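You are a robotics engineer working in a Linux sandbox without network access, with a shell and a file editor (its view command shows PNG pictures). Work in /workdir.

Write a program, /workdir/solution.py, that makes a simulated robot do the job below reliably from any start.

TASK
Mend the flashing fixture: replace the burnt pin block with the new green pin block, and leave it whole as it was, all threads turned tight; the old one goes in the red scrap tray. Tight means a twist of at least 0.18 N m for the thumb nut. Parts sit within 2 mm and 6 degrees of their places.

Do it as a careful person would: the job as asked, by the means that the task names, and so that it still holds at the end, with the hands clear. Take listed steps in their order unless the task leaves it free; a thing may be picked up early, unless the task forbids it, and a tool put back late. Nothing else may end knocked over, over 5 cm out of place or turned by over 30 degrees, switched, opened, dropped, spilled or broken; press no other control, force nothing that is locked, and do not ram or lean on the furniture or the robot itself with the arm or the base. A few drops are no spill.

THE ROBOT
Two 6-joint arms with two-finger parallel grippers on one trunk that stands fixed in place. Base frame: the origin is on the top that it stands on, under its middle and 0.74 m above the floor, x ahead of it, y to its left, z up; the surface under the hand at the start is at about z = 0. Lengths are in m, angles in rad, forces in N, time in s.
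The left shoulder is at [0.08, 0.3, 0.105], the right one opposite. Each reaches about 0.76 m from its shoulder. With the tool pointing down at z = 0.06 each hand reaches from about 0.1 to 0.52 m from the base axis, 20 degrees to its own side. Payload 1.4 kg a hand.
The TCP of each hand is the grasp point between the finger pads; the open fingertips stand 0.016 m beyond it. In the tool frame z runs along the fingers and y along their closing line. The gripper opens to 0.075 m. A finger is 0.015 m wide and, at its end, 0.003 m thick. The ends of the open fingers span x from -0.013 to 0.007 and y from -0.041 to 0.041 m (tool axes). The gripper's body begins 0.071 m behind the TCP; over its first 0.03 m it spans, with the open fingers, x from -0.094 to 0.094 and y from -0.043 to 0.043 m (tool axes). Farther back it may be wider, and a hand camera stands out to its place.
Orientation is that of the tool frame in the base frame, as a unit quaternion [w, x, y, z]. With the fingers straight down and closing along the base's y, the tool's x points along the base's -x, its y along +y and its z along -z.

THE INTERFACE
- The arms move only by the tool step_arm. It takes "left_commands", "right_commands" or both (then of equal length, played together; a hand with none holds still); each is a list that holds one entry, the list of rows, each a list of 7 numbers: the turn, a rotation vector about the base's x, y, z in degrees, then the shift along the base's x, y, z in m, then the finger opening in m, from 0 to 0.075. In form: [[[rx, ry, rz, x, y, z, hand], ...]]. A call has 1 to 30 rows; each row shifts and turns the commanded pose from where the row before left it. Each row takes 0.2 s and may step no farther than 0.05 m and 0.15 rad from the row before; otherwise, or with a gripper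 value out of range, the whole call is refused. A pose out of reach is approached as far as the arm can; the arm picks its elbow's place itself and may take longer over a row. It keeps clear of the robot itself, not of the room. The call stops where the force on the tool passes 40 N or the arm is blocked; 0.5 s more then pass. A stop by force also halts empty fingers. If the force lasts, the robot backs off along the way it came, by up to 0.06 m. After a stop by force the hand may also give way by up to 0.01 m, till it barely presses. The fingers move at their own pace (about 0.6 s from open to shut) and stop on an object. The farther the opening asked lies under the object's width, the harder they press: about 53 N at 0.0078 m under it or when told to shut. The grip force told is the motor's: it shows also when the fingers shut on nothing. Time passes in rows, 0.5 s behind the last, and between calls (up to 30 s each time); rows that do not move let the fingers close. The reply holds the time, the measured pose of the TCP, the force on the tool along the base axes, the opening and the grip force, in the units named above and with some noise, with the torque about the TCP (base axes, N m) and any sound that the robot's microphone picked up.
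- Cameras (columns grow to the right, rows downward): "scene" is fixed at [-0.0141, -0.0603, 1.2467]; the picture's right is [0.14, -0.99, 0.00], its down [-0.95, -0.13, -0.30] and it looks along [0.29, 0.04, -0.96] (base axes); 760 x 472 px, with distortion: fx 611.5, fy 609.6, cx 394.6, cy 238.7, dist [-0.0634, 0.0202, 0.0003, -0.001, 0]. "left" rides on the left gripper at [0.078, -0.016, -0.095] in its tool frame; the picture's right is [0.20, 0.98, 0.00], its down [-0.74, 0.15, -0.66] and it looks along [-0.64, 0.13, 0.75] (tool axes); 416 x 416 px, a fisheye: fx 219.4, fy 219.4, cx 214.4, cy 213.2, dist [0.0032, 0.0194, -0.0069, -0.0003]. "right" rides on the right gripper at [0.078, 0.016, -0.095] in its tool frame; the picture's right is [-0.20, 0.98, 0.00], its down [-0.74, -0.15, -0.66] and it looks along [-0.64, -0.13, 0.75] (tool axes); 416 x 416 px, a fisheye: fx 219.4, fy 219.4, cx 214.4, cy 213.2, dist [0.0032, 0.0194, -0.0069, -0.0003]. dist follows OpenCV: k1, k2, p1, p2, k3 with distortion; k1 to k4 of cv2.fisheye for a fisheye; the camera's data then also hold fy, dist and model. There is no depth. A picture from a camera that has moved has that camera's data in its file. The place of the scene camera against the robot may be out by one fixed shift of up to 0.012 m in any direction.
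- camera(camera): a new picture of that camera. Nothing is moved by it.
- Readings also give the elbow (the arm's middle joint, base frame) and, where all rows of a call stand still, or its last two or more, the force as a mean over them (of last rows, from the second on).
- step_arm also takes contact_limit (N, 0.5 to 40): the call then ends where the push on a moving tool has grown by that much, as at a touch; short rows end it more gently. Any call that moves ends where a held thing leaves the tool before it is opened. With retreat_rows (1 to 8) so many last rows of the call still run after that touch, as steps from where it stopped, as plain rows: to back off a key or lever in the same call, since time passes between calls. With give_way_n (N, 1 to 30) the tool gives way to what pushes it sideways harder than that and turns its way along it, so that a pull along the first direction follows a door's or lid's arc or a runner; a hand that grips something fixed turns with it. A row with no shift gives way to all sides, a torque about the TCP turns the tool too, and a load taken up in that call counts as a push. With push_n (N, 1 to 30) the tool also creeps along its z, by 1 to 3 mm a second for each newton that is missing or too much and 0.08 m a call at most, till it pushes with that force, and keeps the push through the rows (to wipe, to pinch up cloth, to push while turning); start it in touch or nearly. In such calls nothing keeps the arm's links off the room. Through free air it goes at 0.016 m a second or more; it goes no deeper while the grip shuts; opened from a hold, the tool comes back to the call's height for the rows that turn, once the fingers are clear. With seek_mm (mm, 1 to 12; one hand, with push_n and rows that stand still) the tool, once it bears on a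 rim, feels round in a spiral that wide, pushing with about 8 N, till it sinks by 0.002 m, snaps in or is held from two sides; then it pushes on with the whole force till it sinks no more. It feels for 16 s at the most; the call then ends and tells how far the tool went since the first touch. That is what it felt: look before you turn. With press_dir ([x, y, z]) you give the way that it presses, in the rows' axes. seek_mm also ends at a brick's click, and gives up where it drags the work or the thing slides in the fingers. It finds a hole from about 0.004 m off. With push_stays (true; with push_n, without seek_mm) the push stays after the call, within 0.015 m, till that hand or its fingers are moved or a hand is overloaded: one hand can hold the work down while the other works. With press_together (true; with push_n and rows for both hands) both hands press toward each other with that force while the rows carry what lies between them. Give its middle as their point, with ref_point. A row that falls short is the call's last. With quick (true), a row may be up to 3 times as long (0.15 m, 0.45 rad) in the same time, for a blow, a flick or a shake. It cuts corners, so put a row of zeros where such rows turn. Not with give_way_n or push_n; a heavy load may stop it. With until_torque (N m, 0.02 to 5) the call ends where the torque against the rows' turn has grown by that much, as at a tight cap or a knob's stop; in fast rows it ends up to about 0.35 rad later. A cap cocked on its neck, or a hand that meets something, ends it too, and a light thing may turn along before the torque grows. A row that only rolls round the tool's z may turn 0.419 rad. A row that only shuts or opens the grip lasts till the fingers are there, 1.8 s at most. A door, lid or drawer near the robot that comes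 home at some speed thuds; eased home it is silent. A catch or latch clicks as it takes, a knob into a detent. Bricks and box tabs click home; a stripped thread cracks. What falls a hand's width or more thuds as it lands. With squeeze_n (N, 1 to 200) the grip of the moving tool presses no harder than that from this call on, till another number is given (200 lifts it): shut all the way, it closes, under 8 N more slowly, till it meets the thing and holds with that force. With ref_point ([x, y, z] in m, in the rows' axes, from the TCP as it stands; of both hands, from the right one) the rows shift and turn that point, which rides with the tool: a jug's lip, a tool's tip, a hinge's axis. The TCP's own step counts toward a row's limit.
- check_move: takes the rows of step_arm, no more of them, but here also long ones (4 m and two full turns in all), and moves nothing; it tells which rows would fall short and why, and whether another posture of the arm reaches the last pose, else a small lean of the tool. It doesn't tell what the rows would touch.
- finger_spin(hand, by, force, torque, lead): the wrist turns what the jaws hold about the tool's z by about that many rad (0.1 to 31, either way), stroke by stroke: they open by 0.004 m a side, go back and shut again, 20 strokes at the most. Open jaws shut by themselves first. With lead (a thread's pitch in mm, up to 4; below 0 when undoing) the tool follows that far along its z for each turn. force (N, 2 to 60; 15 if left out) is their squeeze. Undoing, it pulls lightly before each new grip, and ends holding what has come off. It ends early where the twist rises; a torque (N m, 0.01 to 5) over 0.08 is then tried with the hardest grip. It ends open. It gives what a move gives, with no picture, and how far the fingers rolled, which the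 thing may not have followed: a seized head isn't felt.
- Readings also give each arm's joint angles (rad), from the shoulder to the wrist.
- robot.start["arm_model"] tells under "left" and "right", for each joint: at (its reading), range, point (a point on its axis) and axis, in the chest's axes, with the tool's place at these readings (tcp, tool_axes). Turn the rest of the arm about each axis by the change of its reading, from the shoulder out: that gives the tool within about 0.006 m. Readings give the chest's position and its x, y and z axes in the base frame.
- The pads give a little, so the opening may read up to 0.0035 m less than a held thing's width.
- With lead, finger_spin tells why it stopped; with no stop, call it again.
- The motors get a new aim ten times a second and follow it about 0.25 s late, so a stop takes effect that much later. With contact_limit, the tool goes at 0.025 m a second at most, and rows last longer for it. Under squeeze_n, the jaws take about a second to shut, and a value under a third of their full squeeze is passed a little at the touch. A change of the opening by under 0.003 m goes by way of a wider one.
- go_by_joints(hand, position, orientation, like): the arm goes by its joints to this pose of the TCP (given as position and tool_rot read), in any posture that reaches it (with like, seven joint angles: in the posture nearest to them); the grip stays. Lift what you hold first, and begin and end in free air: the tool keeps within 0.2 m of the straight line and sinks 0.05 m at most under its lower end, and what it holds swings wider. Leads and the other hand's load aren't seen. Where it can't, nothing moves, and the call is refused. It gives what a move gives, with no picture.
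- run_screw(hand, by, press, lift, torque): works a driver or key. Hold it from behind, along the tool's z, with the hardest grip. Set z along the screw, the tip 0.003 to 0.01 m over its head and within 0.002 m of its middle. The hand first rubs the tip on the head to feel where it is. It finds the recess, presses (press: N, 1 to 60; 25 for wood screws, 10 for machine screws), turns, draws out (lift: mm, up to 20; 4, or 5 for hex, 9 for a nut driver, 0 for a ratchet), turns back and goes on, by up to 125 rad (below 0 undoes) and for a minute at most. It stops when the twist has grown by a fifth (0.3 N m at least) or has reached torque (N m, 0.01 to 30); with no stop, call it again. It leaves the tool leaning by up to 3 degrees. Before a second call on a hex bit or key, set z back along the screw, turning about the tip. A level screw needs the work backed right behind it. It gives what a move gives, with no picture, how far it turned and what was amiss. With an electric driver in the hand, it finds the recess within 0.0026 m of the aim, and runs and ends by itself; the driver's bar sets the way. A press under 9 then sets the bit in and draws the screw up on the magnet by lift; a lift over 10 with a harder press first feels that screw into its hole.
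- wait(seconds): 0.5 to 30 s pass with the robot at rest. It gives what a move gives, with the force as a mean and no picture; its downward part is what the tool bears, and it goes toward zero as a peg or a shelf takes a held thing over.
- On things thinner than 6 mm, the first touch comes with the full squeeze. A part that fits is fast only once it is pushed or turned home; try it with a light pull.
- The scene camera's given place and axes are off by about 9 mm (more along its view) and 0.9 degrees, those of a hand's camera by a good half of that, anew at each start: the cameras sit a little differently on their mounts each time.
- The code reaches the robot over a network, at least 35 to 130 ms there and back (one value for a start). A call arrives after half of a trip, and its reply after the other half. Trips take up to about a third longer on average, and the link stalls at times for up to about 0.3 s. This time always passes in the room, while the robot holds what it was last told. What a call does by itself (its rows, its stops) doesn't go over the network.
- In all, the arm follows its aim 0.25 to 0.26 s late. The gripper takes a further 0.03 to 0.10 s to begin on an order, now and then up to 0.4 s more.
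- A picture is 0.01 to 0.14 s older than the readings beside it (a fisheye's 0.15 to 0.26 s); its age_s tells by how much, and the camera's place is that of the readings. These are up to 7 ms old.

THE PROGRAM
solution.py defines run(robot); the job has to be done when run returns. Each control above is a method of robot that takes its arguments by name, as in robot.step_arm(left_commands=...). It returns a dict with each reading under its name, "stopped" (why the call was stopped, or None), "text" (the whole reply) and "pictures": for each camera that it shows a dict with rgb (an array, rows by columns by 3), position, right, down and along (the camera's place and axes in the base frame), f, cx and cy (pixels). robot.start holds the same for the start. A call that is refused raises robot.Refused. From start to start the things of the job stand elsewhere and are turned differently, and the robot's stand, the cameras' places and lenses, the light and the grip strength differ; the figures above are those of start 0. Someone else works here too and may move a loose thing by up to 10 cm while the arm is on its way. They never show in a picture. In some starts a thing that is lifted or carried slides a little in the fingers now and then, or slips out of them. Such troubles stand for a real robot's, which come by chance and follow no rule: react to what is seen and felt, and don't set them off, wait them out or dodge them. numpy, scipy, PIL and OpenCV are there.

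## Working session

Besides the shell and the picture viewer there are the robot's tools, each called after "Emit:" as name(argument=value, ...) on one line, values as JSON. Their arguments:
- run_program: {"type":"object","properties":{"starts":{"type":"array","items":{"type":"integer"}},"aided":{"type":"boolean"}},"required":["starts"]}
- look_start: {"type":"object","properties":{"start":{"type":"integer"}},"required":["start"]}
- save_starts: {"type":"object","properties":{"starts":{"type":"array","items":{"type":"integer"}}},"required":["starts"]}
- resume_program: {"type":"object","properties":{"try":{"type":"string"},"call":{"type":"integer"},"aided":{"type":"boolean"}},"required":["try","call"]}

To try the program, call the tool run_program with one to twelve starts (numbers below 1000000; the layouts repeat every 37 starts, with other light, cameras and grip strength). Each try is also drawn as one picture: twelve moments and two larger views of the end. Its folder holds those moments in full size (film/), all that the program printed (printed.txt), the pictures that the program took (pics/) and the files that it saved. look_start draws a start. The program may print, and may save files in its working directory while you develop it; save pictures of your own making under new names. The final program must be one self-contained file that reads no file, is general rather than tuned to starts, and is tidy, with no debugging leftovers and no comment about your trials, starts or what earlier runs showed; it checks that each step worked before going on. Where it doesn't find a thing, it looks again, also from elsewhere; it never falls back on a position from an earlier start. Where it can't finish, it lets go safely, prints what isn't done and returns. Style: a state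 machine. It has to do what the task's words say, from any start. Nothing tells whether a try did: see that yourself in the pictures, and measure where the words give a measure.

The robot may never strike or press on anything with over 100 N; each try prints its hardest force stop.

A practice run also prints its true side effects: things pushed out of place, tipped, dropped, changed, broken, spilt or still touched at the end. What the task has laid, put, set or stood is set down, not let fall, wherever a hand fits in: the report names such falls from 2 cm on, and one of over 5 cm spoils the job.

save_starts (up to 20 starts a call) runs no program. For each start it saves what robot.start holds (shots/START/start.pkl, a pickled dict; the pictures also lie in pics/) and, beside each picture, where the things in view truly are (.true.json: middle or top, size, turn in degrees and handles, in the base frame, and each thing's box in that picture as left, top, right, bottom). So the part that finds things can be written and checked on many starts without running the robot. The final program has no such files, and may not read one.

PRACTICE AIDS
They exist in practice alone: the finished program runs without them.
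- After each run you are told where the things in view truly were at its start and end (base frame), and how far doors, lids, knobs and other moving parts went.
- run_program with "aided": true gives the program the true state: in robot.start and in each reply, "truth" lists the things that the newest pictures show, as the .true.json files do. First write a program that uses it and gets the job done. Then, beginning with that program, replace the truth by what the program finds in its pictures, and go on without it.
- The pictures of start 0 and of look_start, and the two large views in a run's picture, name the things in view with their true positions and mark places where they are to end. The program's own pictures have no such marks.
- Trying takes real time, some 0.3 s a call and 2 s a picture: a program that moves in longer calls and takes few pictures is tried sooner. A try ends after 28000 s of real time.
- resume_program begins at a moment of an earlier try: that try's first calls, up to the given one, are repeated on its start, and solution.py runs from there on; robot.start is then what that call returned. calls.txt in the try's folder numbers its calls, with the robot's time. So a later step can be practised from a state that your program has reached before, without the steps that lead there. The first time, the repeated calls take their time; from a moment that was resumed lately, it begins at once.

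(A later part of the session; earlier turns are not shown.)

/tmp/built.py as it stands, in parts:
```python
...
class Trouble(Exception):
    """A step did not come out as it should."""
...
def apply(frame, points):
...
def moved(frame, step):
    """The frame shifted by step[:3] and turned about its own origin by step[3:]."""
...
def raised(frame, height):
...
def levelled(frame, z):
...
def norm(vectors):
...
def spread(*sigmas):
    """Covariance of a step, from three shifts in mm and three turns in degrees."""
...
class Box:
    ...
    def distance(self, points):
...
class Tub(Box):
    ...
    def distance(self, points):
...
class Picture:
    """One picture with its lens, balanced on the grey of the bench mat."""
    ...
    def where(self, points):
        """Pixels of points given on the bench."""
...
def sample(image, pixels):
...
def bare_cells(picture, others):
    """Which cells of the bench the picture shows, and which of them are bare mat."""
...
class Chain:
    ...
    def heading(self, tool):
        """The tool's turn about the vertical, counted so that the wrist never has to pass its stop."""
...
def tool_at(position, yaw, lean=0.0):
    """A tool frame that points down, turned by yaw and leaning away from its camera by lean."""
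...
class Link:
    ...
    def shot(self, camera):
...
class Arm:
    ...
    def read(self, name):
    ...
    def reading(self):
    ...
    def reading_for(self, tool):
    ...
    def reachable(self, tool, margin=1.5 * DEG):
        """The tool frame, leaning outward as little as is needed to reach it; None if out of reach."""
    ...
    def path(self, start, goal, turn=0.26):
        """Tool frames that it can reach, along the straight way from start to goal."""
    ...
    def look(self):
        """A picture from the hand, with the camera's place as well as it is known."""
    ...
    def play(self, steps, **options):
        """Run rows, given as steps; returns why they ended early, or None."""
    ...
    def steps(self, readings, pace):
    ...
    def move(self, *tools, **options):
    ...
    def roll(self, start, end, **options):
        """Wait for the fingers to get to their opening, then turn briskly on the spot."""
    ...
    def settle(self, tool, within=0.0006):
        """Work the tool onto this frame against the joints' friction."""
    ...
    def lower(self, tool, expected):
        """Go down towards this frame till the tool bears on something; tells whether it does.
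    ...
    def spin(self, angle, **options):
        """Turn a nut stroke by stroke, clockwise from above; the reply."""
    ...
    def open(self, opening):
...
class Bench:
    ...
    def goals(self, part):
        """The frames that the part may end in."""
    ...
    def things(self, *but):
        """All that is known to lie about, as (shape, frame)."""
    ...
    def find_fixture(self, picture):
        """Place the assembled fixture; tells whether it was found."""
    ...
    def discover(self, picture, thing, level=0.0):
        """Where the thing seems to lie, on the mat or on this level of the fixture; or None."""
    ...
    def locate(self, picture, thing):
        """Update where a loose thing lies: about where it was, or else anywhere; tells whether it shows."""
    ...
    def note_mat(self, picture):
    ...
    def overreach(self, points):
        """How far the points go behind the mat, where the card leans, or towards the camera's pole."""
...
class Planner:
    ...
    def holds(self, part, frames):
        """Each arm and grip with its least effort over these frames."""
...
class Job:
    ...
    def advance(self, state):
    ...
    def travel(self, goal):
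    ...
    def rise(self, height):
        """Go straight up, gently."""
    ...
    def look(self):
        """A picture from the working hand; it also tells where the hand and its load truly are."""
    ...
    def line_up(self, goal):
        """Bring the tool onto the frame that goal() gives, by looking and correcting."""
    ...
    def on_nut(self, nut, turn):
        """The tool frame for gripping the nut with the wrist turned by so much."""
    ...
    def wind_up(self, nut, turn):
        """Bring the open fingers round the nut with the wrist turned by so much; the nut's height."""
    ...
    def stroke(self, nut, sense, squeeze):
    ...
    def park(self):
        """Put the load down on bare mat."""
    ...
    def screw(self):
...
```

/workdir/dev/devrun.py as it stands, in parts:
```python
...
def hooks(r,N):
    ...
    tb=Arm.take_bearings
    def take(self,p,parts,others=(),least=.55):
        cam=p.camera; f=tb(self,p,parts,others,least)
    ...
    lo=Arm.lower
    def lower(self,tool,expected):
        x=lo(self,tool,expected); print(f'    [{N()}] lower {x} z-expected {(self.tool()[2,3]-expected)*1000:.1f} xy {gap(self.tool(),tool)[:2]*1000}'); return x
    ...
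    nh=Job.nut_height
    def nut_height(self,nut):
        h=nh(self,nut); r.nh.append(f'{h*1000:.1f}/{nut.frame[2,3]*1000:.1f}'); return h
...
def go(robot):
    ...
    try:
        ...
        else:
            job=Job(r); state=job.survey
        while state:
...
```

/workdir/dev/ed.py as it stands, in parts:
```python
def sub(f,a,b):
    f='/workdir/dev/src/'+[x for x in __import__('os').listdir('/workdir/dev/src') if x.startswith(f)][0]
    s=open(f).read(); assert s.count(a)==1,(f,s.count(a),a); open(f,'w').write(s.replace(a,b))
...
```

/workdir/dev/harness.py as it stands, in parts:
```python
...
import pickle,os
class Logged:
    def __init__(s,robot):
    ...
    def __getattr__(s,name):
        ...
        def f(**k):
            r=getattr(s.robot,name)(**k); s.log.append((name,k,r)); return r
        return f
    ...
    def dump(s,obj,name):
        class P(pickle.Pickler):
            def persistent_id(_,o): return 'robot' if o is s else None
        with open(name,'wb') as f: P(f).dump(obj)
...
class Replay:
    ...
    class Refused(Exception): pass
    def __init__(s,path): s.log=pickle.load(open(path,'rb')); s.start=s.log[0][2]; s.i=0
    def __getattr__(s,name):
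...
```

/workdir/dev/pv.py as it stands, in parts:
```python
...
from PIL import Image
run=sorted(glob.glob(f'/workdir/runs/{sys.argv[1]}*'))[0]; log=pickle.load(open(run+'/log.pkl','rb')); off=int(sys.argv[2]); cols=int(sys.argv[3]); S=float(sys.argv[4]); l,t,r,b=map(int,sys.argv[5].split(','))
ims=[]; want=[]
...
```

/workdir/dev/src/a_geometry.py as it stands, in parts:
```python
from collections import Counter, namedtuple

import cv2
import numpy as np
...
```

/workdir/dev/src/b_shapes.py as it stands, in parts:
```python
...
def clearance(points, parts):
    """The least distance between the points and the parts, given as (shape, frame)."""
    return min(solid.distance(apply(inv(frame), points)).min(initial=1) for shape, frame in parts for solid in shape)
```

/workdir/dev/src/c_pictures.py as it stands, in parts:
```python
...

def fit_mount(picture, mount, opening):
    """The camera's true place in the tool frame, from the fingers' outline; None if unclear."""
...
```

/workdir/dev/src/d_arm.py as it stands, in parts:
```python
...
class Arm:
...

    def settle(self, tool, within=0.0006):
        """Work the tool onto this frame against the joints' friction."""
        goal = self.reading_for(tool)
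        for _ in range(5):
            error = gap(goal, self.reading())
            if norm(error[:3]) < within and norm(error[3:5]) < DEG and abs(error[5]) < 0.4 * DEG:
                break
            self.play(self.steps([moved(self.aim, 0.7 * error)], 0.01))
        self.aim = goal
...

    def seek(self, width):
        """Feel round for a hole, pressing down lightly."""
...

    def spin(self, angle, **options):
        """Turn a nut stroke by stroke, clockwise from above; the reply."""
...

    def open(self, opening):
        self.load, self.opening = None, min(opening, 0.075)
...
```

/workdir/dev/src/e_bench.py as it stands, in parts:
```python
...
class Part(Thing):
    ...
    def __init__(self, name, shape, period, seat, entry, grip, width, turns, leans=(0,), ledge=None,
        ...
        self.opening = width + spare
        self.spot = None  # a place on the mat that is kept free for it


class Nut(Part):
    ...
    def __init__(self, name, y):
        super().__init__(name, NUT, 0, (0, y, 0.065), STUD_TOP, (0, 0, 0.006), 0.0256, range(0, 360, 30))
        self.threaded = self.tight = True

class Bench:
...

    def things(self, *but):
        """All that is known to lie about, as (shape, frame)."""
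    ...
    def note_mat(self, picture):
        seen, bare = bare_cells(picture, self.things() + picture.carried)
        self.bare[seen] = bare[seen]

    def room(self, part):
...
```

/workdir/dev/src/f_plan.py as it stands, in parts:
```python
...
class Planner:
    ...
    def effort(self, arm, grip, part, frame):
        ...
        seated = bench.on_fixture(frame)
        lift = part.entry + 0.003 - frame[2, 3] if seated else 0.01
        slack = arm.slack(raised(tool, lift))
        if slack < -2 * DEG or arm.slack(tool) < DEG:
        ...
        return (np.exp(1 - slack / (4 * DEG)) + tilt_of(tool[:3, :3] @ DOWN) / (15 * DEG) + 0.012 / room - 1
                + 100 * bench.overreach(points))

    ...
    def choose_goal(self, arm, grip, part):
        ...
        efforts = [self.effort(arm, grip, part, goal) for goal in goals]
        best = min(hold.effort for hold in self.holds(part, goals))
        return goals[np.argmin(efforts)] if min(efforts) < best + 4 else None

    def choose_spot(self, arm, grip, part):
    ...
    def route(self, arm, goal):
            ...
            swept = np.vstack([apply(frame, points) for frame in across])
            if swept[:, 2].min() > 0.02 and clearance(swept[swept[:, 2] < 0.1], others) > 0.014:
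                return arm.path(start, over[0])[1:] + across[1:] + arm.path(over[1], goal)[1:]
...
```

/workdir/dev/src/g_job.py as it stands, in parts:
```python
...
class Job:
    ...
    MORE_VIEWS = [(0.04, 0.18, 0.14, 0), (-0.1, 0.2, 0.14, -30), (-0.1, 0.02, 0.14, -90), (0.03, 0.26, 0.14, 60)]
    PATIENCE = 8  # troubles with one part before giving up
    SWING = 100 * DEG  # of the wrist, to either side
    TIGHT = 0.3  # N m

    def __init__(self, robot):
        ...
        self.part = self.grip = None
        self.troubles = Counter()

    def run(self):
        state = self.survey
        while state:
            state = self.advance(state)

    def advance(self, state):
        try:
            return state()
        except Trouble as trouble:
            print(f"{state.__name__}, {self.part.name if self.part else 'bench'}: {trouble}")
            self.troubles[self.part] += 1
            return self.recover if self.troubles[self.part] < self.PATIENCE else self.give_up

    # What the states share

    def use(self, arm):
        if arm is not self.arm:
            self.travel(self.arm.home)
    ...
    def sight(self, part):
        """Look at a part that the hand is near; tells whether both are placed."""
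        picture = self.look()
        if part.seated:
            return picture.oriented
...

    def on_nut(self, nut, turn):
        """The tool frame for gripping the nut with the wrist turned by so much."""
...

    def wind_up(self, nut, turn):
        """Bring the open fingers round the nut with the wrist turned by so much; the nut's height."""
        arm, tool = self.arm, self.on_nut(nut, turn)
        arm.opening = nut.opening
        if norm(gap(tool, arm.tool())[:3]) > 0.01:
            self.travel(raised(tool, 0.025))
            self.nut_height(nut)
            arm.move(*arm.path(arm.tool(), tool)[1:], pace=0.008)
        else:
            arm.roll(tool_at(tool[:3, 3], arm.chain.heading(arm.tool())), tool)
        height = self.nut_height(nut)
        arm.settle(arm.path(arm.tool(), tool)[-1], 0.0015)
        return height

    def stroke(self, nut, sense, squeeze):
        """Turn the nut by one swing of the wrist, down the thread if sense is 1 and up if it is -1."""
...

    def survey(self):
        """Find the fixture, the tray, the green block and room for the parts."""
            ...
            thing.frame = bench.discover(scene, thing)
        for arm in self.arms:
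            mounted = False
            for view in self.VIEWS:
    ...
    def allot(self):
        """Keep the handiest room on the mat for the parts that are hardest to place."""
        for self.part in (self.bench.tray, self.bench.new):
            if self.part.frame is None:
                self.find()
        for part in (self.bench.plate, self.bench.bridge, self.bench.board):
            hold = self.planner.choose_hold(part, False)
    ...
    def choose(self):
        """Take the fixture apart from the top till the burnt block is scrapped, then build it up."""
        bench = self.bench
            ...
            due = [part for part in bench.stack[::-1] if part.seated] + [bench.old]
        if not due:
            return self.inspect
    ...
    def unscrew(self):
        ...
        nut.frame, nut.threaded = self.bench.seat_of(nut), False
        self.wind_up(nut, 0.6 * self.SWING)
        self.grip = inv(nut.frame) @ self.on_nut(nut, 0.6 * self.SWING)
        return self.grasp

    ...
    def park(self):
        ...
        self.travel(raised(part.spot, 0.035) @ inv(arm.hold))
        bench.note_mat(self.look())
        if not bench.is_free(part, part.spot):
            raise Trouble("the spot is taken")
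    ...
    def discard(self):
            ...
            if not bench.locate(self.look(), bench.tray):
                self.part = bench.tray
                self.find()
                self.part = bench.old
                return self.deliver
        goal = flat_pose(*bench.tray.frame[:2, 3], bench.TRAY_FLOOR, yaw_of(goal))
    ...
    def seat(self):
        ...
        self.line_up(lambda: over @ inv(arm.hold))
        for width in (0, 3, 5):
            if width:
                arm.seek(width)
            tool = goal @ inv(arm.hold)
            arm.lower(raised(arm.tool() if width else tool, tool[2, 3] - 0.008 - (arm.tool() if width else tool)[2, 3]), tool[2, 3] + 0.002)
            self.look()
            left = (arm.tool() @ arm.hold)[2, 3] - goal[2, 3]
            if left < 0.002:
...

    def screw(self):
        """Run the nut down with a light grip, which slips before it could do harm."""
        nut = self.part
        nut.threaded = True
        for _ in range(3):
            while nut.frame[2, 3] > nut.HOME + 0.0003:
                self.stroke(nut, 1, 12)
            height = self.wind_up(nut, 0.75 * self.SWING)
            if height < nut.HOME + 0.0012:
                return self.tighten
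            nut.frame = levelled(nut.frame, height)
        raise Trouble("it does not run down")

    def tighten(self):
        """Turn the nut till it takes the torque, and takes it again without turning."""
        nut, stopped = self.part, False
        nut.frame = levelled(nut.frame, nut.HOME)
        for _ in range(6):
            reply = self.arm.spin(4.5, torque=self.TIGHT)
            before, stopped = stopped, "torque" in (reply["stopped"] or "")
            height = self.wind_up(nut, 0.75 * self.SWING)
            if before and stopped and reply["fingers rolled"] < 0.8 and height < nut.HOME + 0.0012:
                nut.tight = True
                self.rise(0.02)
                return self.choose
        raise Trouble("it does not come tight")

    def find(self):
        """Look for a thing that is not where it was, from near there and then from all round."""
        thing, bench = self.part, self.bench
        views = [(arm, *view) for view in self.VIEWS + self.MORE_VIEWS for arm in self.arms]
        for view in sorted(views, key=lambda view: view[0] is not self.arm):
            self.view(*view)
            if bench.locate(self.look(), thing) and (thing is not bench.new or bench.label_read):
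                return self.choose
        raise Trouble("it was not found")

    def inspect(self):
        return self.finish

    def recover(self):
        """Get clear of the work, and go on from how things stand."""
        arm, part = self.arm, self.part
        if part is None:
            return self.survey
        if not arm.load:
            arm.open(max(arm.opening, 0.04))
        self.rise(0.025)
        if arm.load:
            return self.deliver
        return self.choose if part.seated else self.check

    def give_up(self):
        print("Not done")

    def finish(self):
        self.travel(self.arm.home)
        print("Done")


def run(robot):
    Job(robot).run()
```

```bash
cd /workdir && python3 dev/lg.py 015_start4 422 457 | cut -c1-200
```

```text
422 step r 1 [0.1 0.2 0.3] [-0.  -0.   0.1] 0.042  -> 626.8 [177.5 -58.9  21. ] F [-0.9 -2.1 -0.2] op 0.0426   
423 step r 6 [0. 0. 0.] [0. 0. 0.] 0.0 {'squeeze_n': 40} -> 629.2 [178.3 -59.1  21.2] F [-0.4 -2.   0.1] op 0.0213   
424 step r 4 [ 1.  -0.2 11.9] [-0.1 -0.  -0.3] 0.0 {'contact_limit': 14} -> 630.6 [180.3 -57.2  30.7] F [-0.4  0.1 -1.7] op 0.0213   
425 camera right
426 step r 15 [172.   -2.1  73.9] [ 0.9 -0.3  0.3] 0.0  -> 634.7 [352.6 -58.4 107.4] F [-2.4 -3.  -2.4] op 0.0213   
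427 camera right
428 step r 1 [-1.4 -1.8 -8.5] [-0.2  0.7  0.5] 0.0  -> 635.9 [348.8 -62.3  99.4] F [1.6 1.1 0.5] op 0.0213   
429 step r 1 [ 1.3  0.9 -2.9] [ 0.5 -0.   0.1] 0.0  -> 636.6 [350.4 -62.6  95.6] F [ 0.4  0.7 -0.6] op 0.0213   
430 step r 1 [ 0.2  1.1 -0.2] [0.3 0.  0. ] 0.0  -> 637.4 [351.  -61.4  95.6] F [ 0.7  1.1 -0.5] op 0.0213   
431 step r 1 [-0.3  0.3 -0.2] [ 0.1  0.  -0.1] 0.0  -> 638.2 [351.  -60.3  95.6] F [-0.3  1.3 -0.3] op 0.0213   
432 step r 1 [-0.3 -0.5 -0.2] [-0.2  0.  -0.1] 0.0  -> 639.0 [350.8 -60.   94.6] F [ 0.3 -0.1  0.1] op 0.0213   
433 camera right
434 step r 1 [ 0.4 -0.4  0.5] [-0.2  0.4 -0.1] 0.0  -> 640.2 [351.4 -60.7  95. ] F [ 0.6  0.  -0.1] op 0.0213   
435 camera right
436 step r 1 [ 0.4 -0.1  0.4] [-0.2  0.5  0. ] 0.0  -> 641.3 [352.1 -59.7  95.1] F [-2.4 -1.2 -2.1] op 0.0213   
437 step r 1 [-0.1 -0.8  0.3] [-0.2  0.5  0. ] 0.0  -> 642.1 [352.9 -60.7  95.6] F [-1.  -0.8 -0.4] op 0.0213   
438 step r 1 [-0.7 -0.1 -0. ] [-0.1  0.2  0.2] 0.0  -> 642.9 [351.9 -60.3  95.5] F [-2.5 -2.9 -1.4] op 0.0213   
439 camera right
440 step r 1 [-1.  -0.3  0. ] [0.1 0.1 0.2] 0.0  -> 644.1 [351.8 -61.1  95.8] F [0.3 0.5 0.2] op 0.0213   
441 step r 1 [-0.9  0.2 -0.2] [ 0.1 -0.1  0.1] 0.0  -> 644.9 [351.3 -61.   94.9] F [ 0.7 -0.4 -0.4] op 0.0213   
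442 step r 1 [-0.5  0.2  0.4] [ 0.1 -0.2  0.1] 0.0  -> 645.6 [349.3 -61.6  94. ] F [ 2.3  1.2 -0.3] op 0.0213   
443 step r 1 [0.9 0.6 1.1] [ 0.3 -0.3 -0.1] 0.0  -> 646.4 [349.2 -61.7  95.5] F [1.7 2.3 0.4] op 0.0213   
444 step r 1 [0.9 0.7 0. ] [ 0.1 -0.1 -0.1] 0.0  -> 647.2 [350.5 -60.9  96. ] F [-0.8 -0.6 -1. ] op 0.0213   
445 camera right
446 step r 1 [ 0.5  0.7 -0.2] [-0.  0.  0.] 0.0  -> 648.4 [350.5 -60.4  96. ] F [-0.6  0.3 -1.7] op 0.0213   
447 step r 1 [ 0.5  0.4 -0.2] [-0.  0.  0.] 0.0  -> 649.1 [351.3 -59.9  96.8] F [-2.2 -1.2 -1.6] op 0.0213   
448 step r 1 [-0.   0.  -0.8] [-0.1  0.2  0. ] 0.0  -> 649.9 [352.3 -59.7  96. ] F [-2.8 -2.  -1.2] op 0.0213   
449 step r 1 [-0.7 -0.1 -0.2] [-0.1  0.   0. ] 0.0  -> 650.7 [352.  -58.9  95.2] F [-0.8 -2.2 -1. ] op 0.0213   
450 step r 1 [-0.5 -0.7  0.4] [-0.1 -0.1 -0.1] 0.0  -> 651.5 [352.1 -59.2  95.2] F [ 0.8  0.4 -1.5] op 0.0213   
451 camera right
452 step r 23 [ -0.4  -0.3 -43.3] [-0.1 -0.1 -0.1] 0.0 {'contact_limit': 4} -> 656.6 [350.  -60.   60.1] F [-1.7 -0.4  2.7] op 0.0213 stopped in row 21 (right hand): the force on the tool changed by a
453 step r 5 [ 0.9 -0.2 -7.7] [-0.2 -0.4 -0.3] 0.0 {'contact_limit': 4} -> 657.9 [349.2 -59.3  60.3] F [ 0.1 -0.5  2.4] op 0.0213 stopped in row 4 (right hand): the force on the tool changed by as muc
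454 camera right
455 step r 3 [0. 0. 0.] [0. 0. 0.] 0.042  -> 659.5 [349.4 -59.6  60.4] F [-0.8 -0.2  0.6] op 0.0423   
456 step r 5 [ 0.1 -0.5 30. ] [-0.1 -0.2 -0.2] 0.042  -> 661.2 [350.4 -60.5  87.3] F [ 0.5  0.4 -0.9] op 0.0423   
457 camera right
```

```bash
cd /workdir/dev && cp -r src src_bak1 && cat > /tmp/e1.py <<'E'
import sys; sys.path.insert(0,'/workdir/dev')
from ed import *
# pictures
sub('c_','''def fit_mount(picture''','''def coloured_cells(picture, others):
    """Which cells of the bench show a patch of colour, well away from the parts."""
    seen = cv2.erode(bare_cells(picture, others)[0].astype(np.uint8), np.ones((7, 7)))
    coloured = norm(sample(picture.chroma, picture.where(BENCH_CELLS))) > 0.25
    return cv2.morphologyEx(seen * coloured, cv2.MORPH_OPEN, np.ones((3, 3))) > 0


def fit_mount(picture''')
sub('e_','''        seen, bare = bare_cells(picture, self.things() + picture.carried)
        self.bare[seen] = bare[seen]
''','''        seen, bare = bare_cells(picture, self.things())
        self.bare[seen] = bare[seen]

    def note_strays(self, picture):
        """Mark where something has come to lie on the mat."""
        self.bare &= ~coloured_cells(picture, self.things() + picture.carried)
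''')
# arm
cut('d_','    def settle(self','    def lower(','''    def settle(self, tool, within=0.0008):
        """Work the tool onto this frame against the joints' friction."""
        goal = self.reading_for(tool)
        if norm(gap(goal, self.aim)[:3]) > 0.003:
            self.move(tool, pace=0.008)
        for _ in range(4):
            error = gap(goal, self.reading())
            if norm(error[:3]) < within and norm(error[3:5]) < DEG and abs(error[5]) < 0.5 * DEG:
                break
            if norm(error[:3]) > 0.012:
                raise Trouble(f"the {self.hand} hand is held off its place")
            self.play(self.steps([moved(self.aim, 0.7 * error)], 0.01))
        self.aim = goal

''')
cut('d_','    def spin(self','    def open(','')
cut('d_','    def take(self',None,'''    def shut(self, part):
        """Shut the fingers on the part; they open again if they do not meet it."""
        self.opening = 0.0
        self.play([np.zeros(6)] * 6, squeeze_n=part.squeeze)
        opening = self.read("opening")
        if not -0.004 < opening - part.width < 0.002:
            self.open(part.opening)
            raise Trouble(f"the fingers shut to {opening:.4f} m")

    def take(self, part, hold):
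        self.shut(part)
        self.load, self.hold, self.first_hold = part, hold, hold


''')
sub('d_','''    def seek(self, width):''','''    def sink_to(self, z):
        """The tool frame straight under the present one, at this height."""
        tool = self.tool()
        return raised(tool, z - tool[2, 3])

    def seek(self, width):''')
# planner
sub('f_','''        lift = part.entry + 0.003 - frame[2, 3] if seated else 0.01
''','''        across = -arm.side * tool[1, 3]  # towards the other arm
        if across > 0.11:
            return np.inf
        lift = part.entry + 0.003 - frame[2, 3] if seated else 0.01
''')
sub('f_','''                + 100 * bench.overreach(points))''','''                + 100 * bench.overreach(points) + 20 * max(across - 0.07, 0))''')
sub('f_','swept[:, 2].min() > 0.02 and','swept[:, 2].min() > 0.033 and')
# job
sub('g_','''    PATIENCE = 8  # troubles with one part before giving up
    SWING = 100 * DEG  # of the wrist, to either side
    TIGHT = 0.3  # N m
''','''    PATIENCE = 10  # troubles with one part before giving up
    REPEATS = 30  # of one state with one part before giving up
    SWING = 100 * DEG  # of the wrist, to either side
    TIGHT = 0.35  # N m as read, the wrist's friction included
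''')
sub('g_','''        self.troubles = Counter()
''','''        self.troubles, self.visits = Counter(), Counter()
''')
cut('g_','    def advance(self','    # What the states share','''    def advance(self, state):
        self.visits[state, self.part] += 1
        try:
            following = state()
        except Trouble as trouble:
            print(f"{state.__name__}, {self.part.name if self.part else 'bench'}: {trouble}")
            self.troubles[self.part] += 1
            following = self.recover
        stuck = self.troubles[self.part] >= self.PATIENCE or self.visits[state, self.part] >= self.REPEATS
        return self.give_up if stuck and following else following

''')
sub('g_','''        for _ in range(5):
            self.arm.settle(goal())
            oriented = self.look().oriented
            error = gap(goal(), self.arm.tool())
            if oriented and norm(error[:2]) < 0.0006 and''','''        for _ in range(4):
            self.arm.settle(goal())
            oriented = self.look().oriented
            error = gap(goal(), self.arm.tool())
            if oriented and norm(error[:2]) < 0.0009 and''')
cut('g_','    def nut_height(self','    def on_nut(','''    def hunt(self, thing):
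        """Look for a thing from all round, first with the hand at work."""
        arms = [self.arm] if self.arm.load else sorted(self.arms, key=lambda arm: arm is not self.arm)
        for views in (self.VIEWS, self.MORE_VIEWS):
            for arm in arms:
                for view in views:
                    self.view(arm, *view)
                    if self.bench.locate(self.look(), thing) and (thing is not self.bench.new or self.bench.label_read):
                        return
        raise Trouble(f"the {thing.name} was not found")

    def nut_height(self, nut):
        """Look how high the nut sits on its stud; where it does not show, the height reckoned from its turns."""
        picture = self.look()
        quality, frame = self.bench.fit(picture, nut, nut.frame, spread(0.3, 0.3, 3, 0.5, 0.5, 0.1))
        return frame[2, 3] if quality > 0.6 and picture.oriented else nut.frame[2, 3]

''')
cut('g_','    def wind_up(self','    def stroke(','''    def wind_up(self, nut, turn):
        """Bring the open fingers round the nut with the wrist turned by so much."""
        arm, tool = self.arm, self.on_nut(nut, turn)
        arm.opening = nut.opening
        if norm(gap(tool, arm.tool())[:3]) > 0.01:
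            self.travel(raised(tool, 0.025))
            self.look()
            arm.move(*arm.path(arm.tool(), tool)[1:], pace=0.008)
            if not self.look().oriented:
                raise Trouble("the fixture does not show")
        else:
            arm.roll(tool_at(tool[:3, 3], arm.chain.heading(arm.tool())), tool)
        arm.settle(arm.path(arm.tool(), tool)[-1], 0.002)

''')
sub('g_','''        for self.part in (self.bench.tray, self.bench.new):
            if self.part.frame is None:
                self.find()
''','''        for thing in (self.bench.tray, self.bench.new):
            if thing.frame is None:
                self.hunt(thing)
''')
sub('g_','''        self.wind_up(nut, 0.6 * self.SWING)
        self.grip =''','''        self.wind_up(nut, 0.6 * self.SWING)
        self.line_up(lambda: arm.reachable(self.on_nut(nut, 0.6 * self.SWING)))
        self.grip =''')
sub('g_','bench.note_mat(self.look())\n        if not bench.is_free','bench.note_strays(self.look())\n        if not bench.is_free')
sub('g_','''                self.part = bench.tray
                self.find()
                self.part = bench.old
''','''                self.hunt(bench.tray)
''')
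cut('g_','''        for width in (0, 3, 5):''','''            self.look()
            left =''','''        for width in (0, 3, 5):
            tool = goal @ inv(arm.hold)
            if width:
                arm.seek(width)
                tool = arm.sink_to(tool[2, 3])
            arm.lower(raised(tool, -0.008), tool[2, 3] + 0.002)
''')
cut('g_','    def screw(self','    def inspect(','''    def screw(self):
        """Run the nut down with a light grip, which slips before it could do harm."""
        nut = self.part
        nut.threaded = True
        while nut.frame[2, 3] > nut.HOME + 0.0003:
            self.stroke(nut, 1, 12)
        return self.tighten

    def tighten(self):
        """Turn the nut in small steps till it takes the torque, and see that it is down."""
        nut, arm = self.part, self.arm
        for _ in range(4):
            self.wind_up(nut, self.SWING)
            nut.frame = levelled(nut.frame, max(self.nut_height(nut) - 0.0005, nut.HOME))
            if nut.frame[2, 3] > nut.HOME + 0.002:
                return self.screw
            arm.shut(nut)
            turn, step = self.SWING, 6 * DEG
            while turn > -self.SWING:
                turn -= step
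                arm.move(arm.reachable(self.on_nut(nut, turn)))
                torque = arm.read("ft_torque")[2]
                if torque > self.TIGHT:
                    arm.open(nut.opening)
                    nut.frame, nut.tight = levelled(nut.frame, nut.HOME), True
                    self.rise(0.02)
                    return self.choose
                step = (5 if torque > 0.13 else 16) * DEG
        raise Trouble("it does not come tight")

    def find(self):
        """Look for a part that is not where it was."""
        self.hunt(self.part)
        return self.choose

''')
E
python3 /tmp/e1.py && python3 -c "import lib"
```

```text
(no output)
```

```bash
cd /workdir/dev && cat > /tmp/e2.py <<'E'
import sys; sys.path.insert(0,'/workdir/dev')
from ed import *
sub('a_','from collections import Counter, namedtuple\n','from collections import Counter, namedtuple\nfrom contextlib import suppress\n')
sub('b_','''    return min(solid.distance(apply(inv(frame), points)).min(initial=1) for shape, frame in parts for solid in shape)''',
'''    return min((solid.distance(apply(inv(frame), points)).min(initial=1)
                for shape, frame in parts for solid in shape), default=1)''')
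sub('f_','''        best = min(hold.effort for hold in self.holds(part, goals))
        return goals[np.argmin(efforts)] if min(efforts) < best + 4 else None
''','''        if min(efforts) < 4 or min(efforts) < 4 + min(hold.effort for hold in self.holds(part, goals)):
            return goals[np.argmin(efforts)]
        return None
''')
sub('e_','''    def things(self, *but):''','''    def due(self):
        """The parts that still need work, in order: down to the burnt block, then up again."""
        if self.old.seated:
            return [part for part in self.stack[::-1] if part.seated] + [self.old]
        return [self.old] * (not self.scrapped) + [part for part in (self.new, *self.stack)
                                                   if not (part.seated and part.tight)]

    def things(self, *but):''')
sub('e_','''        self.spot = None  # a place on the mat that is kept free for it
''','''        self.spot = None  # a place on the mat that is kept free for it
        self.tight = True  # only a nut can be loose
''')
sub('e_','self.threaded = self.tight = True','self.threaded = True')
sub('g_','state = self.survey\n        while','state = self.begin\n        while')
cut('g_','    def survey(self):','        for arm in self.arms:\n            mounted','''    def begin(self):
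        """Find the fixture in the scene camera's picture or, failing that, from the hands."""
        bench, picture = self.bench, Picture(self.link.shot("scene"))
        others = [(arm, y) for y in (0.15, 0.05) for arm in self.arms]
        while not bench.find_fixture(picture):
            if not others:
                raise Trouble("the fixture was not found")
            arm, y = others.pop(0)
            self.use(arm)
            self.travel(tool_at((0.3, y * arm.side, 0.14), 0))
            picture = arm.look()
        for thing in (bench.tray, bench.new):
            thing.frame = bench.discover(picture, thing)
        return self.survey

    def survey(self):
        """Look round with both hands for the tray, the green block and room for the parts."""
        bench = self.bench
''')
cut('g_','''        """Take the fixture apart from''','''        if not due:''','''        """Pick the next part to work on, and the arm for it."""
        bench, due = self.bench, self.bench.due()
''')
cut('g_','    def inspect(self):','\n\ndef run(robot)','''    def inspect(self):
        """Look over the finished work."""
        bench = self.bench
        self.part = bench.old
        self.hunt(bench.tray)
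        if not bench.locate(self.look(), bench.old):
            self.hunt(bench.old)
        return self.choose if bench.due() else self.finish

    def recover(self):
        """Get clear of the work, and go on from how things stand."""
        arm, part = self.arm, self.part
        if not arm.load:
            arm.open(max(arm.opening, 0.035))
        if arm.tool()[2, 3] < 0.11:
            self.rise(0.025)
        if part is None:
            return self.begin if self.bench.base.frame is None else self.survey
        if arm.load:
            return self.deliver
        return self.choose if part.seated else self.check

    def give_up(self):
        """Put down what is held, draw back and tell what is left to do."""
        arm, bench = self.arm, self.bench
        with suppress(Trouble):
            if arm.load:
                self.park()
        with suppress(Trouble):
            if arm.load:
                arm.lower(arm.sink_to(FINGER_REACH), arm.tool()[2, 3])
        with suppress(Trouble):
            arm.open(max(arm.opening, 0.035))
            self.travel(arm.home)
        left = [f"the {part.name} is not {'in the tray' if part is bench.old else 'in its place'}"
                for part in (bench.old, bench.new, *bench.stack)
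                if not (bench.scrapped if part is bench.old else part.seated)]
        left += [f"the {nut.name} is not tight" for nut in bench.nuts if not nut.tight]
        print("Not done:", "; ".join(left) or "the last check")

    def finish(self):
        """Take the hand clear of the work."""
        self.travel(self.arm.home)
        print("Done: the green pin block is fitted, both nuts are tight and the burnt block is in the tray.")
''')
E
python3 /tmp/e2.py && python3 - <<'E'
import re
s=open('/workdir/dev/harness.py').read()
s=s.replace("r=getattr(s.robot,name)(**k); s.log.append((name,k,r)); return r",
"""r=getattr(s.robot,name)(**k); q=r
            if name=='camera':
                q=dict(r,pictures={c:dict(p,rgb=None) for c,p in r['pictures'].items()})
            s.log.append((name,k,q)); return r""")
s=s.replace("def __init__(s,path): s.log=pickle.load(open(path,'rb'));","def __init__(s,path): s.log=load_log(os.path.dirname(path));")
s=s.replace("class Logged:","""def load_log(run):
    import glob,numpy as np
    from PIL import Image
    log=pickle.load(open(run+'/log.pkl','rb')); cams=[(k['camera'],r) for n,k,r in log if n=='camera']
    fs=sorted(glob.glob(run+'/pics/*.png'),key=lambda f:int(os.path.basename(f).split('_')[0])); fs=fs[len(fs)-len(cams):]
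    for f,(c,r) in zip(fs,cams):
        assert f.endswith(c+'.png'),(f,c)
        if r['pictures'][c]['rgb'] is None: r['pictures'][c]['rgb']=np.asarray(Image.open(f).convert('RGB'))
    return log
class Logged:""")
s=s.replace("def persistent_id(_,o): return 'robot' if o is s else None","def persistent_id(_,o): return 'robot' if o is s else None")
open('/workdir/dev/harness.py','w').write(s)
s=open('/workdir/dev/pv.py').read()
s=s.replace("log=pickle.load(open(run+'/log.pkl','rb'))","sys.path.insert(0,'/workdir/dev'); log=__import__('harness').load_log(run)")
open('/workdir/dev/pv.py','w').write(s)
s=open('/workdir/dev/devrun.py').read()
s=s.replace("job=Job(r); state=job.survey","job=Job(r); state=job.begin")
open('/workdir/dev/devrun.py','w').write(s)
E
cat t4.py; python3 t2.py 0 1 2 3 5 6 8 9 11 12
```

```text
from lib import *
import lib
from harness import *
run=glob.glob(f'../runs/{sys.argv[1]}*')[0]
r=Replay(run+'/log.pkl'); L=Logged(r); r.robot=r
ims=[]; tb=Arm.take_bearings
def take(self,p,parts,others=(),least=.55):
    f=tb(self,p,parts,others,least); s=np.sqrt(np.diag(self.tool_doubt()))
    print(r.i,f'q{f.quality:.2f}/{f.count}','step',f.step[:3]*1000,f.step[3:]/DEG,'sig',s[:3]*1000,s[3:]/DEG)
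    im=draw(p,[f],2)[:620,60:800]; cv2.putText(im,str(r.i),(3,14),0,.5,(255,255,0),1); ims.append(im); return f
Arm.take_bearings=take
for name in sys.argv[2:]:
    job,st,n=L.load(glob.glob(f'{run}/st/{name}*')[0]); r.i=n
    try: getattr(job,st)()
    except Exception as e: print(repr(e))
sheet(ims,3)
0 True [ 2. -0.] [-0.  0.] ('r', np.float64(1.0)) ('r', np.float64(0.2)) ('r', np.float64(1.2)) ('l', np.float64(0.2)) ('r', np.float64(0.1)) ('r', np.float64(0.1)) ('l', np.float64(0.1)) 0.8 4.3
1 True [ 1. -2.] [-1. -1.] ('l', np.float64(0.2)) ('l', np.float64(0.0)) ('l', np.float64(0.2)) ('l', np.float64(0.1)) ('r', np.float64(0.1)) ('r', np.float64(0.1)) ('l', np.float64(0.0)) 0.8 3.9
2 True ? [-4. -1.] ('r', np.float64(0.3)) ('r', np.float64(0.1)) ('r', np.float64(0.5)) ('l', np.float64(0.1)) ('r', np.float64(0.1)) ('r', np.float64(0.0)) ('l', np.float64(0.0)) 0.9 5.2
3 True [3. 3.] [ 2. -4.] ('l', np.float64(0.2)) ('l', np.float64(0.0)) ('l', np.float64(0.2)) ('l', np.float64(0.1)) ('r', np.float64(0.1)) ('r', np.float64(0.1)) ('l', np.float64(0.0)) 0.9 4.7
5 True [ 8. -7.] None ('l', np.float64(0.2)) ('l', np.float64(0.0)) ('l', np.float64(0.2)) ('l', np.float64(0.1)) ('r', np.float64(0.1)) ('r', np.float64(0.1)) ('l', np.float64(0.0)) 0.8 3.7
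6 True [ 1. -5.] [-2.  1.] ('l', np.float64(0.5)) ('l', np.float64(0.1)) ('l', np.float64(0.7)) ('l', np.float64(0.1)) ('r', np.float64(0.3)) ('r', np.float64(0.4)) ('l', np.float64(0.0)) 0.8 3.6
8 True [ 2. -3.] [-2. -1.] ('l', np.float64(0.2)) ('l', np.float64(0.0)) ('l', np.float64(0.2)) ('l', np.float64(0.1)) ('r', np.float64(0.1)) ('r', np.float64(0.1)) ('l', np.float64(0.0)) 0.9 3.0
9 True [-3.  2.] None ('l', np.float64(0.5)) ('l', np.float64(0.1)) ('l', np.float64(0.7)) ('l', np.float64(0.1)) ('r', np.float64(0.3)) ('r', np.float64(0.4)) ('l', np.float64(1.0)) 0.5 3.1
11 True [-2. -8.] [1. 0.] ('l', np.float64(0.5)) ('l', np.float64(0.1)) ('l', np.float64(0.7)) ('l', np.float64(0.1)) ('r', np.float64(0.3)) ('r', np.float64(0.4)) ('l', np.float64(0.0)) 0.8 3.0
12 True None [4. 4.] ('r', np.float64(1.0)) ('r', np.float64(0.2)) ('r', np.float64(1.2)) ('l', np.float64(0.2)) ('r', np.float64(0.1)) ('r', np.float64(0.1)) ('l', np.float64(0.1)) 0.8 4.7
```

```bash
cd /workdir/dev && python3 - <<'E'
from ed import *
sub('g_','self.visits[state, self.part] += 1','self.visits[state.__name__, self.part] += 1')
sub('g_','''        stuck = self.troubles[self.part] >= self.PATIENCE or self.visits[state, self.part] >= self.REPEATS
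''','''        stuck = self.troubles[self.part] >= self.PATIENCE or max(self.visits.values()) >= self.REPEATS
''')
E
echo '{"stop":"sum(job.troubles.values())>=5 or max(job.visits.values())>=7"}' > cfg.json; python3 -c "import devrun"
```

```text
(no output)
```

Emit:
run_program(starts=[0,1,2,3,5,6,7,8,9,10,11,12], aided=true)

```text
start 0: the program ran to its end; ended at 971 s after 580 calls; force stops 0; side effects: none; picture: runs/017_start0/film.png
truly, at the start (base frame, m): green pin block middle [0.375, 0.138, 0.009], turned 143.0 degrees; nest plate middle [0.35, -0.01, 0.037], turned -90.0 degrees; reference board middle [0.35, -0.01, 0.041], turned -90.0 degrees; red bridge middle [0.35, -0.01, 0.05], turned -90.0 degrees; thumb nut middle [0.35, 0.046, 0.066], turned -90.0 degrees; thumb nut middle [0.35, -0.066, 0.066], turned -90.0 degrees; red scrap tray top [0.369, -0.185, 0.004], turned -98.0 degrees; white plug middle [0.401, 0.291, 0.005], turned -90.0 degrees; blue plug middle [0.398, 0.345, 0.005], turned -90.0 degrees; white plug middle [0.401, 0.245, 0.005], turned -90.0 degrees; blue plug middle [0.397, 0.391, 0.005], turned -90.0 degrees; red scrap tray middle [0.369, -0.185, 0.014], turned -98.0 degrees; white lead middle [0.279, 0.268, 0.002]; blue lead middle [0.279, 0.368, 0.002]; red plug middle [0.398, 0.445, 0.005], turned -90.0 degrees; red plug middle [0.397, 0.491, 0.005], turned -90.0 degrees
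truly, at the end (base frame, m): green pin block middle [0.35, -0.01, 0.027], turned -90.0 degrees; nest plate middle [0.35, -0.01, 0.037], turned -90.0 degrees; reference board middle [0.351, -0.01, 0.041], turned -90.0 degrees; red bridge middle [0.35, -0.01, 0.05], turned -90.0 degrees; thumb nut middle [0.35, 0.046, 0.066], turned -161.0 degrees; thumb nut middle [0.35, -0.066, 0.066], turned 44.0 degrees; burnt pin block middle [0.368, -0.184, 0.013], turned -158.0 degrees; red scrap tray top [0.369, -0.185, 0.004], turned -98.0 degrees; white plug middle [0.401, 0.291, 0.005], turned -90.0 degrees; blue plug middle [0.398, 0.345, 0.005], turned -90.0 degrees; white plug middle [0.401, 0.245, 0.005], turned -90.0 degrees; blue plug middle [0.397, 0.391, 0.005], turned -90.0 degrees; red scrap tray middle [0.369, -0.185, 0.014], turned -98.0 degrees; white lead middle [0.279, 0.268, 0.002]; blue lead middle [0.279, 0.368, 0.002]; red lead middle [0.279, 0.468, 0.002]
0, 18.0] y-90.0 t1
    [392] lower True z-expected -1.5 xy [-1.29 -0.45]
[379] seat r red bridge 623s/45s [350.0, -10.0, 50.0] y-90.0 t0
    [396] seat off [-0.1  -0.49 -0.47] [ 0.05 -2.32 -0.02] True
[395] check r red bridge 623s/3s [350.0, -10.0, 50.0] y-90.0 t0
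[397] pick l left thumb nut 644s/24s [218.0, 98.0, 7.0] y48.0 t0 [274.0, -127.0, 7.0] y102.0 t0
[410] grasp l left thumb nut 647s/9s [218.0, 97.0, 17.0] y47.0 t0 [274.0, -127.0, 7.0] y102.0 t0
seat, left thumb nut: it slipped out of the fingers
[413] seat l left thumb nut 650s/6s [226.0, 88.0, 7.0] y46.0 t0 [274.0, -127.0, 7.0] y102.0 t0
[414] recover l left thumb nut 653s/4s [226.0, 88.0, 7.0] y46.0 t0 [274.0, -127.0, 7.0] y102.0 t0
[416] check l left thumb nut 653s/2s [226.0, 88.0, 7.0] y46.0 t0 [274.0, -127.0, 7.0] y102.0 t0
[417] pick l left thumb nut 666s/23s [226.0, 88.0, 7.0] y46.0 t0 [274.0, -127.0, 7.0] y102.0 t0
[427] grasp l left thumb nut 670s/8s [227.0, 88.0, 15.0] y46.0 t0 [274.0, -127.0, 7.0] y102.0 t0
    [446] lower True z-expected -2.9 xy [0.31 1.  ]
[430] seat l left thumb nut 693s/47s [350.0, 46.0, 72.0] y-135.0 t0 [274.0, -127.0, 7.0] y102.0 t0
    [450] seat off [0.36 0.18 0.33] [ 0.19 -0.88  0.  ] True
[449] check l left thumb nut 693s/2s [350.0, 46.0, 72.0] y-135.0 t0 [274.0, -127.0, 7.0] y102.0 t0
[450] screw l left thumb nut 795s/176s [350.0, 46.0, 66.0] y-120.0 t0 [274.0, -127.0, 7.0] y102.0 t0
[488] tighten l left thumb nut 814s/41s [350.0, 46.0, 66.0] y-161.0 t0 [274.0, -127.0, 7.0] y102.0 t0
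    nut 58.7/58.9
[504] pick r right thumb nut 833s/20s [350.0, 46.0, 66.0] y-161.0 t0 [274.0, -127.0, 7.0] y102.0 t0
[516] grasp r right thumb nut 837s/8s [350.0, 46.0, 66.0] y-161.0 t0 [276.0, -126.0, 15.0] y102.0 t0
    [526] lower True z-expected -2.6 xy [-0.2  -0.52]
[519] seat r right thumb nut 848s/24s [350.0, 46.0, 66.0] y-161.0 t0 [350.0, -66.0, 72.0] y73.0 t0
    [530] seat off [-0.34 -0.53 -0.14] [-0.37 -0.34 -0.  ] True
[529] check r right thumb nut 848s/2s [350.0, 46.0, 66.0] y-161.0 t0 [350.0, -66.0, 72.0] y73.0 t0
[530] screw r right thumb nut 946s/156s [350.0, 46.0, 66.0] y-161.0 t0 [350.0, -66.0, 66.0] y91.0 t0
[564] tighten r right thumb nut 963s/39s [350.0, 46.0, 66.0] y-161.0 t0 [350.0, -66.0, 66.0] y44.0 t0
    nut 58.7/58.9
[576] inspect r burnt pin block 966s/8s [368.0, -184.0, 13.0] y-158.0 t0
Done: the green pin block is fitted, both nuts are tight and the burnt block is in the tray.
[579] finish r burnt pin block 971s/4s [368.0, -184.0, 13.0] y-158.0 t0

start 1: the program ran to its end; ended at 700 s after 473 calls; force stops 0; side effects: none; picture: runs/017_start1/film.png
truly, at the start (base frame, m): green pin block middle [0.343, 0.194, 0.009], turned -99.0 degrees; nest plate middle [0.3, 0.04, 0.037], turned -90.0 degrees; reference board middle [0.3, 0.04, 0.041], turned -90.0 degrees; red bridge middle [0.3, 0.04, 0.05], turned -90.0 degrees; thumb nut middle [0.3, 0.096, 0.066], turned -90.0 degrees; thumb nut middle [0.3, -0.016, 0.066], turned -90.0 degrees; red scrap tray top [0.32, -0.156, 0.004], turned -59.0 degrees; white plug middle [0.351, 0.295, 0.005], turned -90.0 degrees; white plug middle [0.351, 0.341, 0.005], turned -90.0 degrees; blue plug middle [0.348, 0.395, 0.005], turned -90.0 degrees; blue plug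 middle [0.347, 0.441, 0.005], turned -90.0 degrees; red scrap tray middle [0.32, -0.156, 0.014], turned -59.0 degrees; docked watch head middle [0.469, 0.47, 0.051], turned -20.0 degrees; white lead middle [0.229, 0.318, 0.002]; red plug middle [0.348, 0.495, 0.005], turned -90.0 degrees; blue lead middle [0.229, 0.418, 0.002]
truly, at the end (base frame, m): green pin block middle [0.3, 0.04, 0.027], turned -90.0 degrees; nest plate middle [0.195, 0.037, 0.003], turned -91.0 degrees; reference board middle [0.236, -0.088, 0.004], turned -91.0 degrees; red bridge middle [0.264, 0.208, 0.01], turned -120.0 degrees; thumb nut middle [0.178, 0.15, 0.007], turned -110.0 degrees; thumb nut middle [0.18, -0.074, 0.007], turned 107.0 degrees; burnt pin block middle [0.32, -0.158, 0.013], turned 31.0 degrees; red scrap tray top [0.32, -0.156, 0.004], turned -59.0 degrees; red scrap tray middle [0.32, -0.156, 0.014], turned -59.0 degrees; fixture leaflet middle [0.541, -0.092, 0.133], turned -98.0 degrees; white plug middle [0.351, 0.295, 0.005], turned -90.0 degrees; white lead middle [0.229, 0.318, 0.002]; white plug middle [0.351, 0.341, 0.005], turned -90.0 degrees; blue plug middle [0.348, 0.395, 0.005], turned -90.0 degrees; blue lead middle [0.229, 0.418, 0.002]; blue plug middle [0.347, 0.441, 0.005], turned -90.0 degrees
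y-90.0 t0
    [345] lower True z-expected -2.0 xy [0.07 0.76]
[335] seat l green pin block 573s/27s [300.0, 40.0, 27.0] y-90.0 t0
    [349] seat off [-1.75  0.68  2.78] [0.07 1.49 0.29] False
[348] check l green pin block 573s/2s [300.0, 40.0, 27.0] y-90.0 t0
    [351] seat off [-1.56  1.26  2.62] [0.54 1.39 0.82] False
    [353] seat off [-1.5   0.54  2.26] [-0.16  1.13  0.06] False
    [359] seat off [0.5  0.35 0.17] [-0.26 -0.99  0.05] True
[349] pick l green pin block 584s/18s [300.0, 40.0, 27.0] y-90.0 t0
[361] grasp l green pin block 587s/7s [301.0, 39.0, 30.0] y-90.0 t0
    [371] lower True z-expected -0.9 xy [0.06 0.09]
[364] seat l green pin block 598s/21s [300.0, 40.0, 27.0] y-90.0 t0
    [375] seat off [-1.97  0.7   3.  ] [0.59 1.65 0.54] False
[374] check l green pin block 598s/2s [300.0, 40.0, 27.0] y-90.0 t0
    [377] seat off [-0.41 -0.61  0.19] [-0.15  0.01  0.05] True
[375] pick l green pin block 611s/23s [300.0, 40.0, 27.0] y-90.0 t0
[387] grasp l green pin block 615s/8s [300.0, 40.0, 31.0] y-90.0 t0
    [407] lower True z-expected -1.8 xy [-0.06 -0.31]
[390] seat l green pin block 632s/39s [300.0, 40.0, 27.0] y-90.0 t0
    [411] seat off [0.51 1.96 3.94] [ 2.26 -0.22  0.53] False
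[410] check l green pin block 632s/2s [300.0, 40.0, 27.0] y-90.0 t0
    [413] seat off [-0.8   1.41  1.96] [2.39 0.39 1.32] True
[411] pick l green pin block 644s/23s [300.0, 40.0, 27.0] y-90.0 t0
[420] grasp l green pin block 648s/8s [302.0, 38.0, 33.0] y-90.0 t0
    [430] lower True z-expected -1.1 xy [-0.92 -0.37]
[423] seat l green pin block 658s/23s [300.0, 40.0, 27.0] y-90.0 t0
    [434] seat off [-1.22  0.82  2.5 ] [0.15 1.32 0.15] False
[433] check l green pin block 658s/2s [300.0, 40.0, 27.0] y-90.0 t0
    [436] seat off [0.86 2.   3.58] [ 1.97 -0.55  0.34] False
    [438] seat off [0.66 1.86 3.01] [ 1.69 -0.49  0.39] False
    [441] seat off [ 0.09 -0.35  0.21] [-0.44 -0.02  0.07] True
[434] pick l green pin block 670s/20s [300.0, 40.0, 27.0] y-90.0 t0
[444] grasp l green pin block 674s/7s [302.0, 37.0, 34.0] y-90.0 t1
    [455] lower True z-expected -1.7 xy [0.58 0.55]
[447] seat l green pin block 685s/23s [300.0, 40.0, 27.0] y-90.0 t0
    [459] seat off [0.64 1.79 3.13] [ 1.8  -0.27  0.03] False
[458] check l green pin block 685s/2s [300.0, 40.0, 27.0] y-90.0 t0
    [461] seat off [-0.7   1.45  2.11] [2.   0.48 0.71] False
    [463] seat off [0.6  0.64 0.07] [ 0.52 -0.58  0.05] True
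[459] pick l green pin block 700s/24s [300.0, 40.0, 27.0] y-90.0 t0

start 2: the program ran to its end; ended at 1024 s after 651 calls; force stops 0; side effects: none; picture: runs/017_start2/film.png
truly, at the start (base frame, m): green pin block middle [0.399, 0.057, 0.009], turned -17.0 degrees; nest plate middle [0.3, -0.01, 0.037], turned -90.0 degrees; reference board middle [0.3, -0.01, 0.041], turned -90.0 degrees; red bridge middle [0.3, -0.01, 0.05], turned -90.0 degrees; thumb nut middle [0.3, 0.046, 0.066], turned -90.0 degrees; thumb nut middle [0.3, -0.066, 0.066], turned -90.0 degrees; burnt pin block middle [0.3, -0.01, 0.027], turned -90.0 degrees; red scrap tray top [0.211, -0.201, 0.004], turned -88.0 degrees; white plug middle [0.351, 0.291, 0.005], turned -90.0 degrees; blue plug middle [0.348, 0.345, 0.005], turned -90.0 degrees; white plug middle [0.351, 0.245, 0.005], turned -90.0 degrees; docked watch head middle [0.469, 0.42, 0.051], turned -20.0 degrees; blue plug middle [0.347, 0.391, 0.005], turned -90.0 degrees; red plug middle [0.348, 0.445, 0.005], turned -90.0 degrees; white lead middle [0.229, 0.268, 0.002]; blue lead middle [0.229, 0.368, 0.002]
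truly, at the end (base frame, m): green pin block middle [0.3, -0.01, 0.027], turned -90.0 degrees; nest plate middle [0.3, -0.01, 0.037], turned -90.0 degrees; reference board middle [0.3, -0.01, 0.041], turned -89.0 degrees; red bridge middle [0.3, -0.01, 0.05], turned -90.0 degrees; thumb nut middle [0.3, 0.046, 0.066], turned -16.0 degrees; thumb nut middle [0.3, -0.066, 0.066], turned -47.0 degrees; burnt pin block middle [0.215, -0.202, 0.013], turned -58.0 degrees; red scrap tray top [0.211, -0.201, 0.004], turned -88.0 degrees; white plug middle [0.351, 0.291, 0.005], turned -90.0 degrees; blue plug middle [0.348, 0.345, 0.005], turned -90.0 degrees; white plug middle [0.351, 0.245, 0.005], turned -90.0 degrees; docked watch head middle [0.469, 0.42, 0.051], turned -20.0 degrees; white lead middle [0.229, 0.268, 0.002]; blue lead middle [0.229, 0.368, 0.002]; red scrap tray middle [0.211, -0.201, 0.014], turned -88.0 degrees; fixture leaflet middle [0.597, -0.127, 0.133], turned -95.0 degrees
ers
the reference board does not show clearly in the fingers
the reference board does not show clearly in the fingers
the reference board does not show clearly in the fingers
    [438] lower True z-expected -5.0 xy [0.25 0.32]
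[412] seat l reference board 649s/65s [300.0, -10.0, 41.0] y-89.0 t0
    [442] seat off [ 0.67 -0.65 -0.11] [0.32 1.03 0.05] True
[441] check l reference board 649s/2s [300.0, -10.0, 41.0] y-89.0 t0
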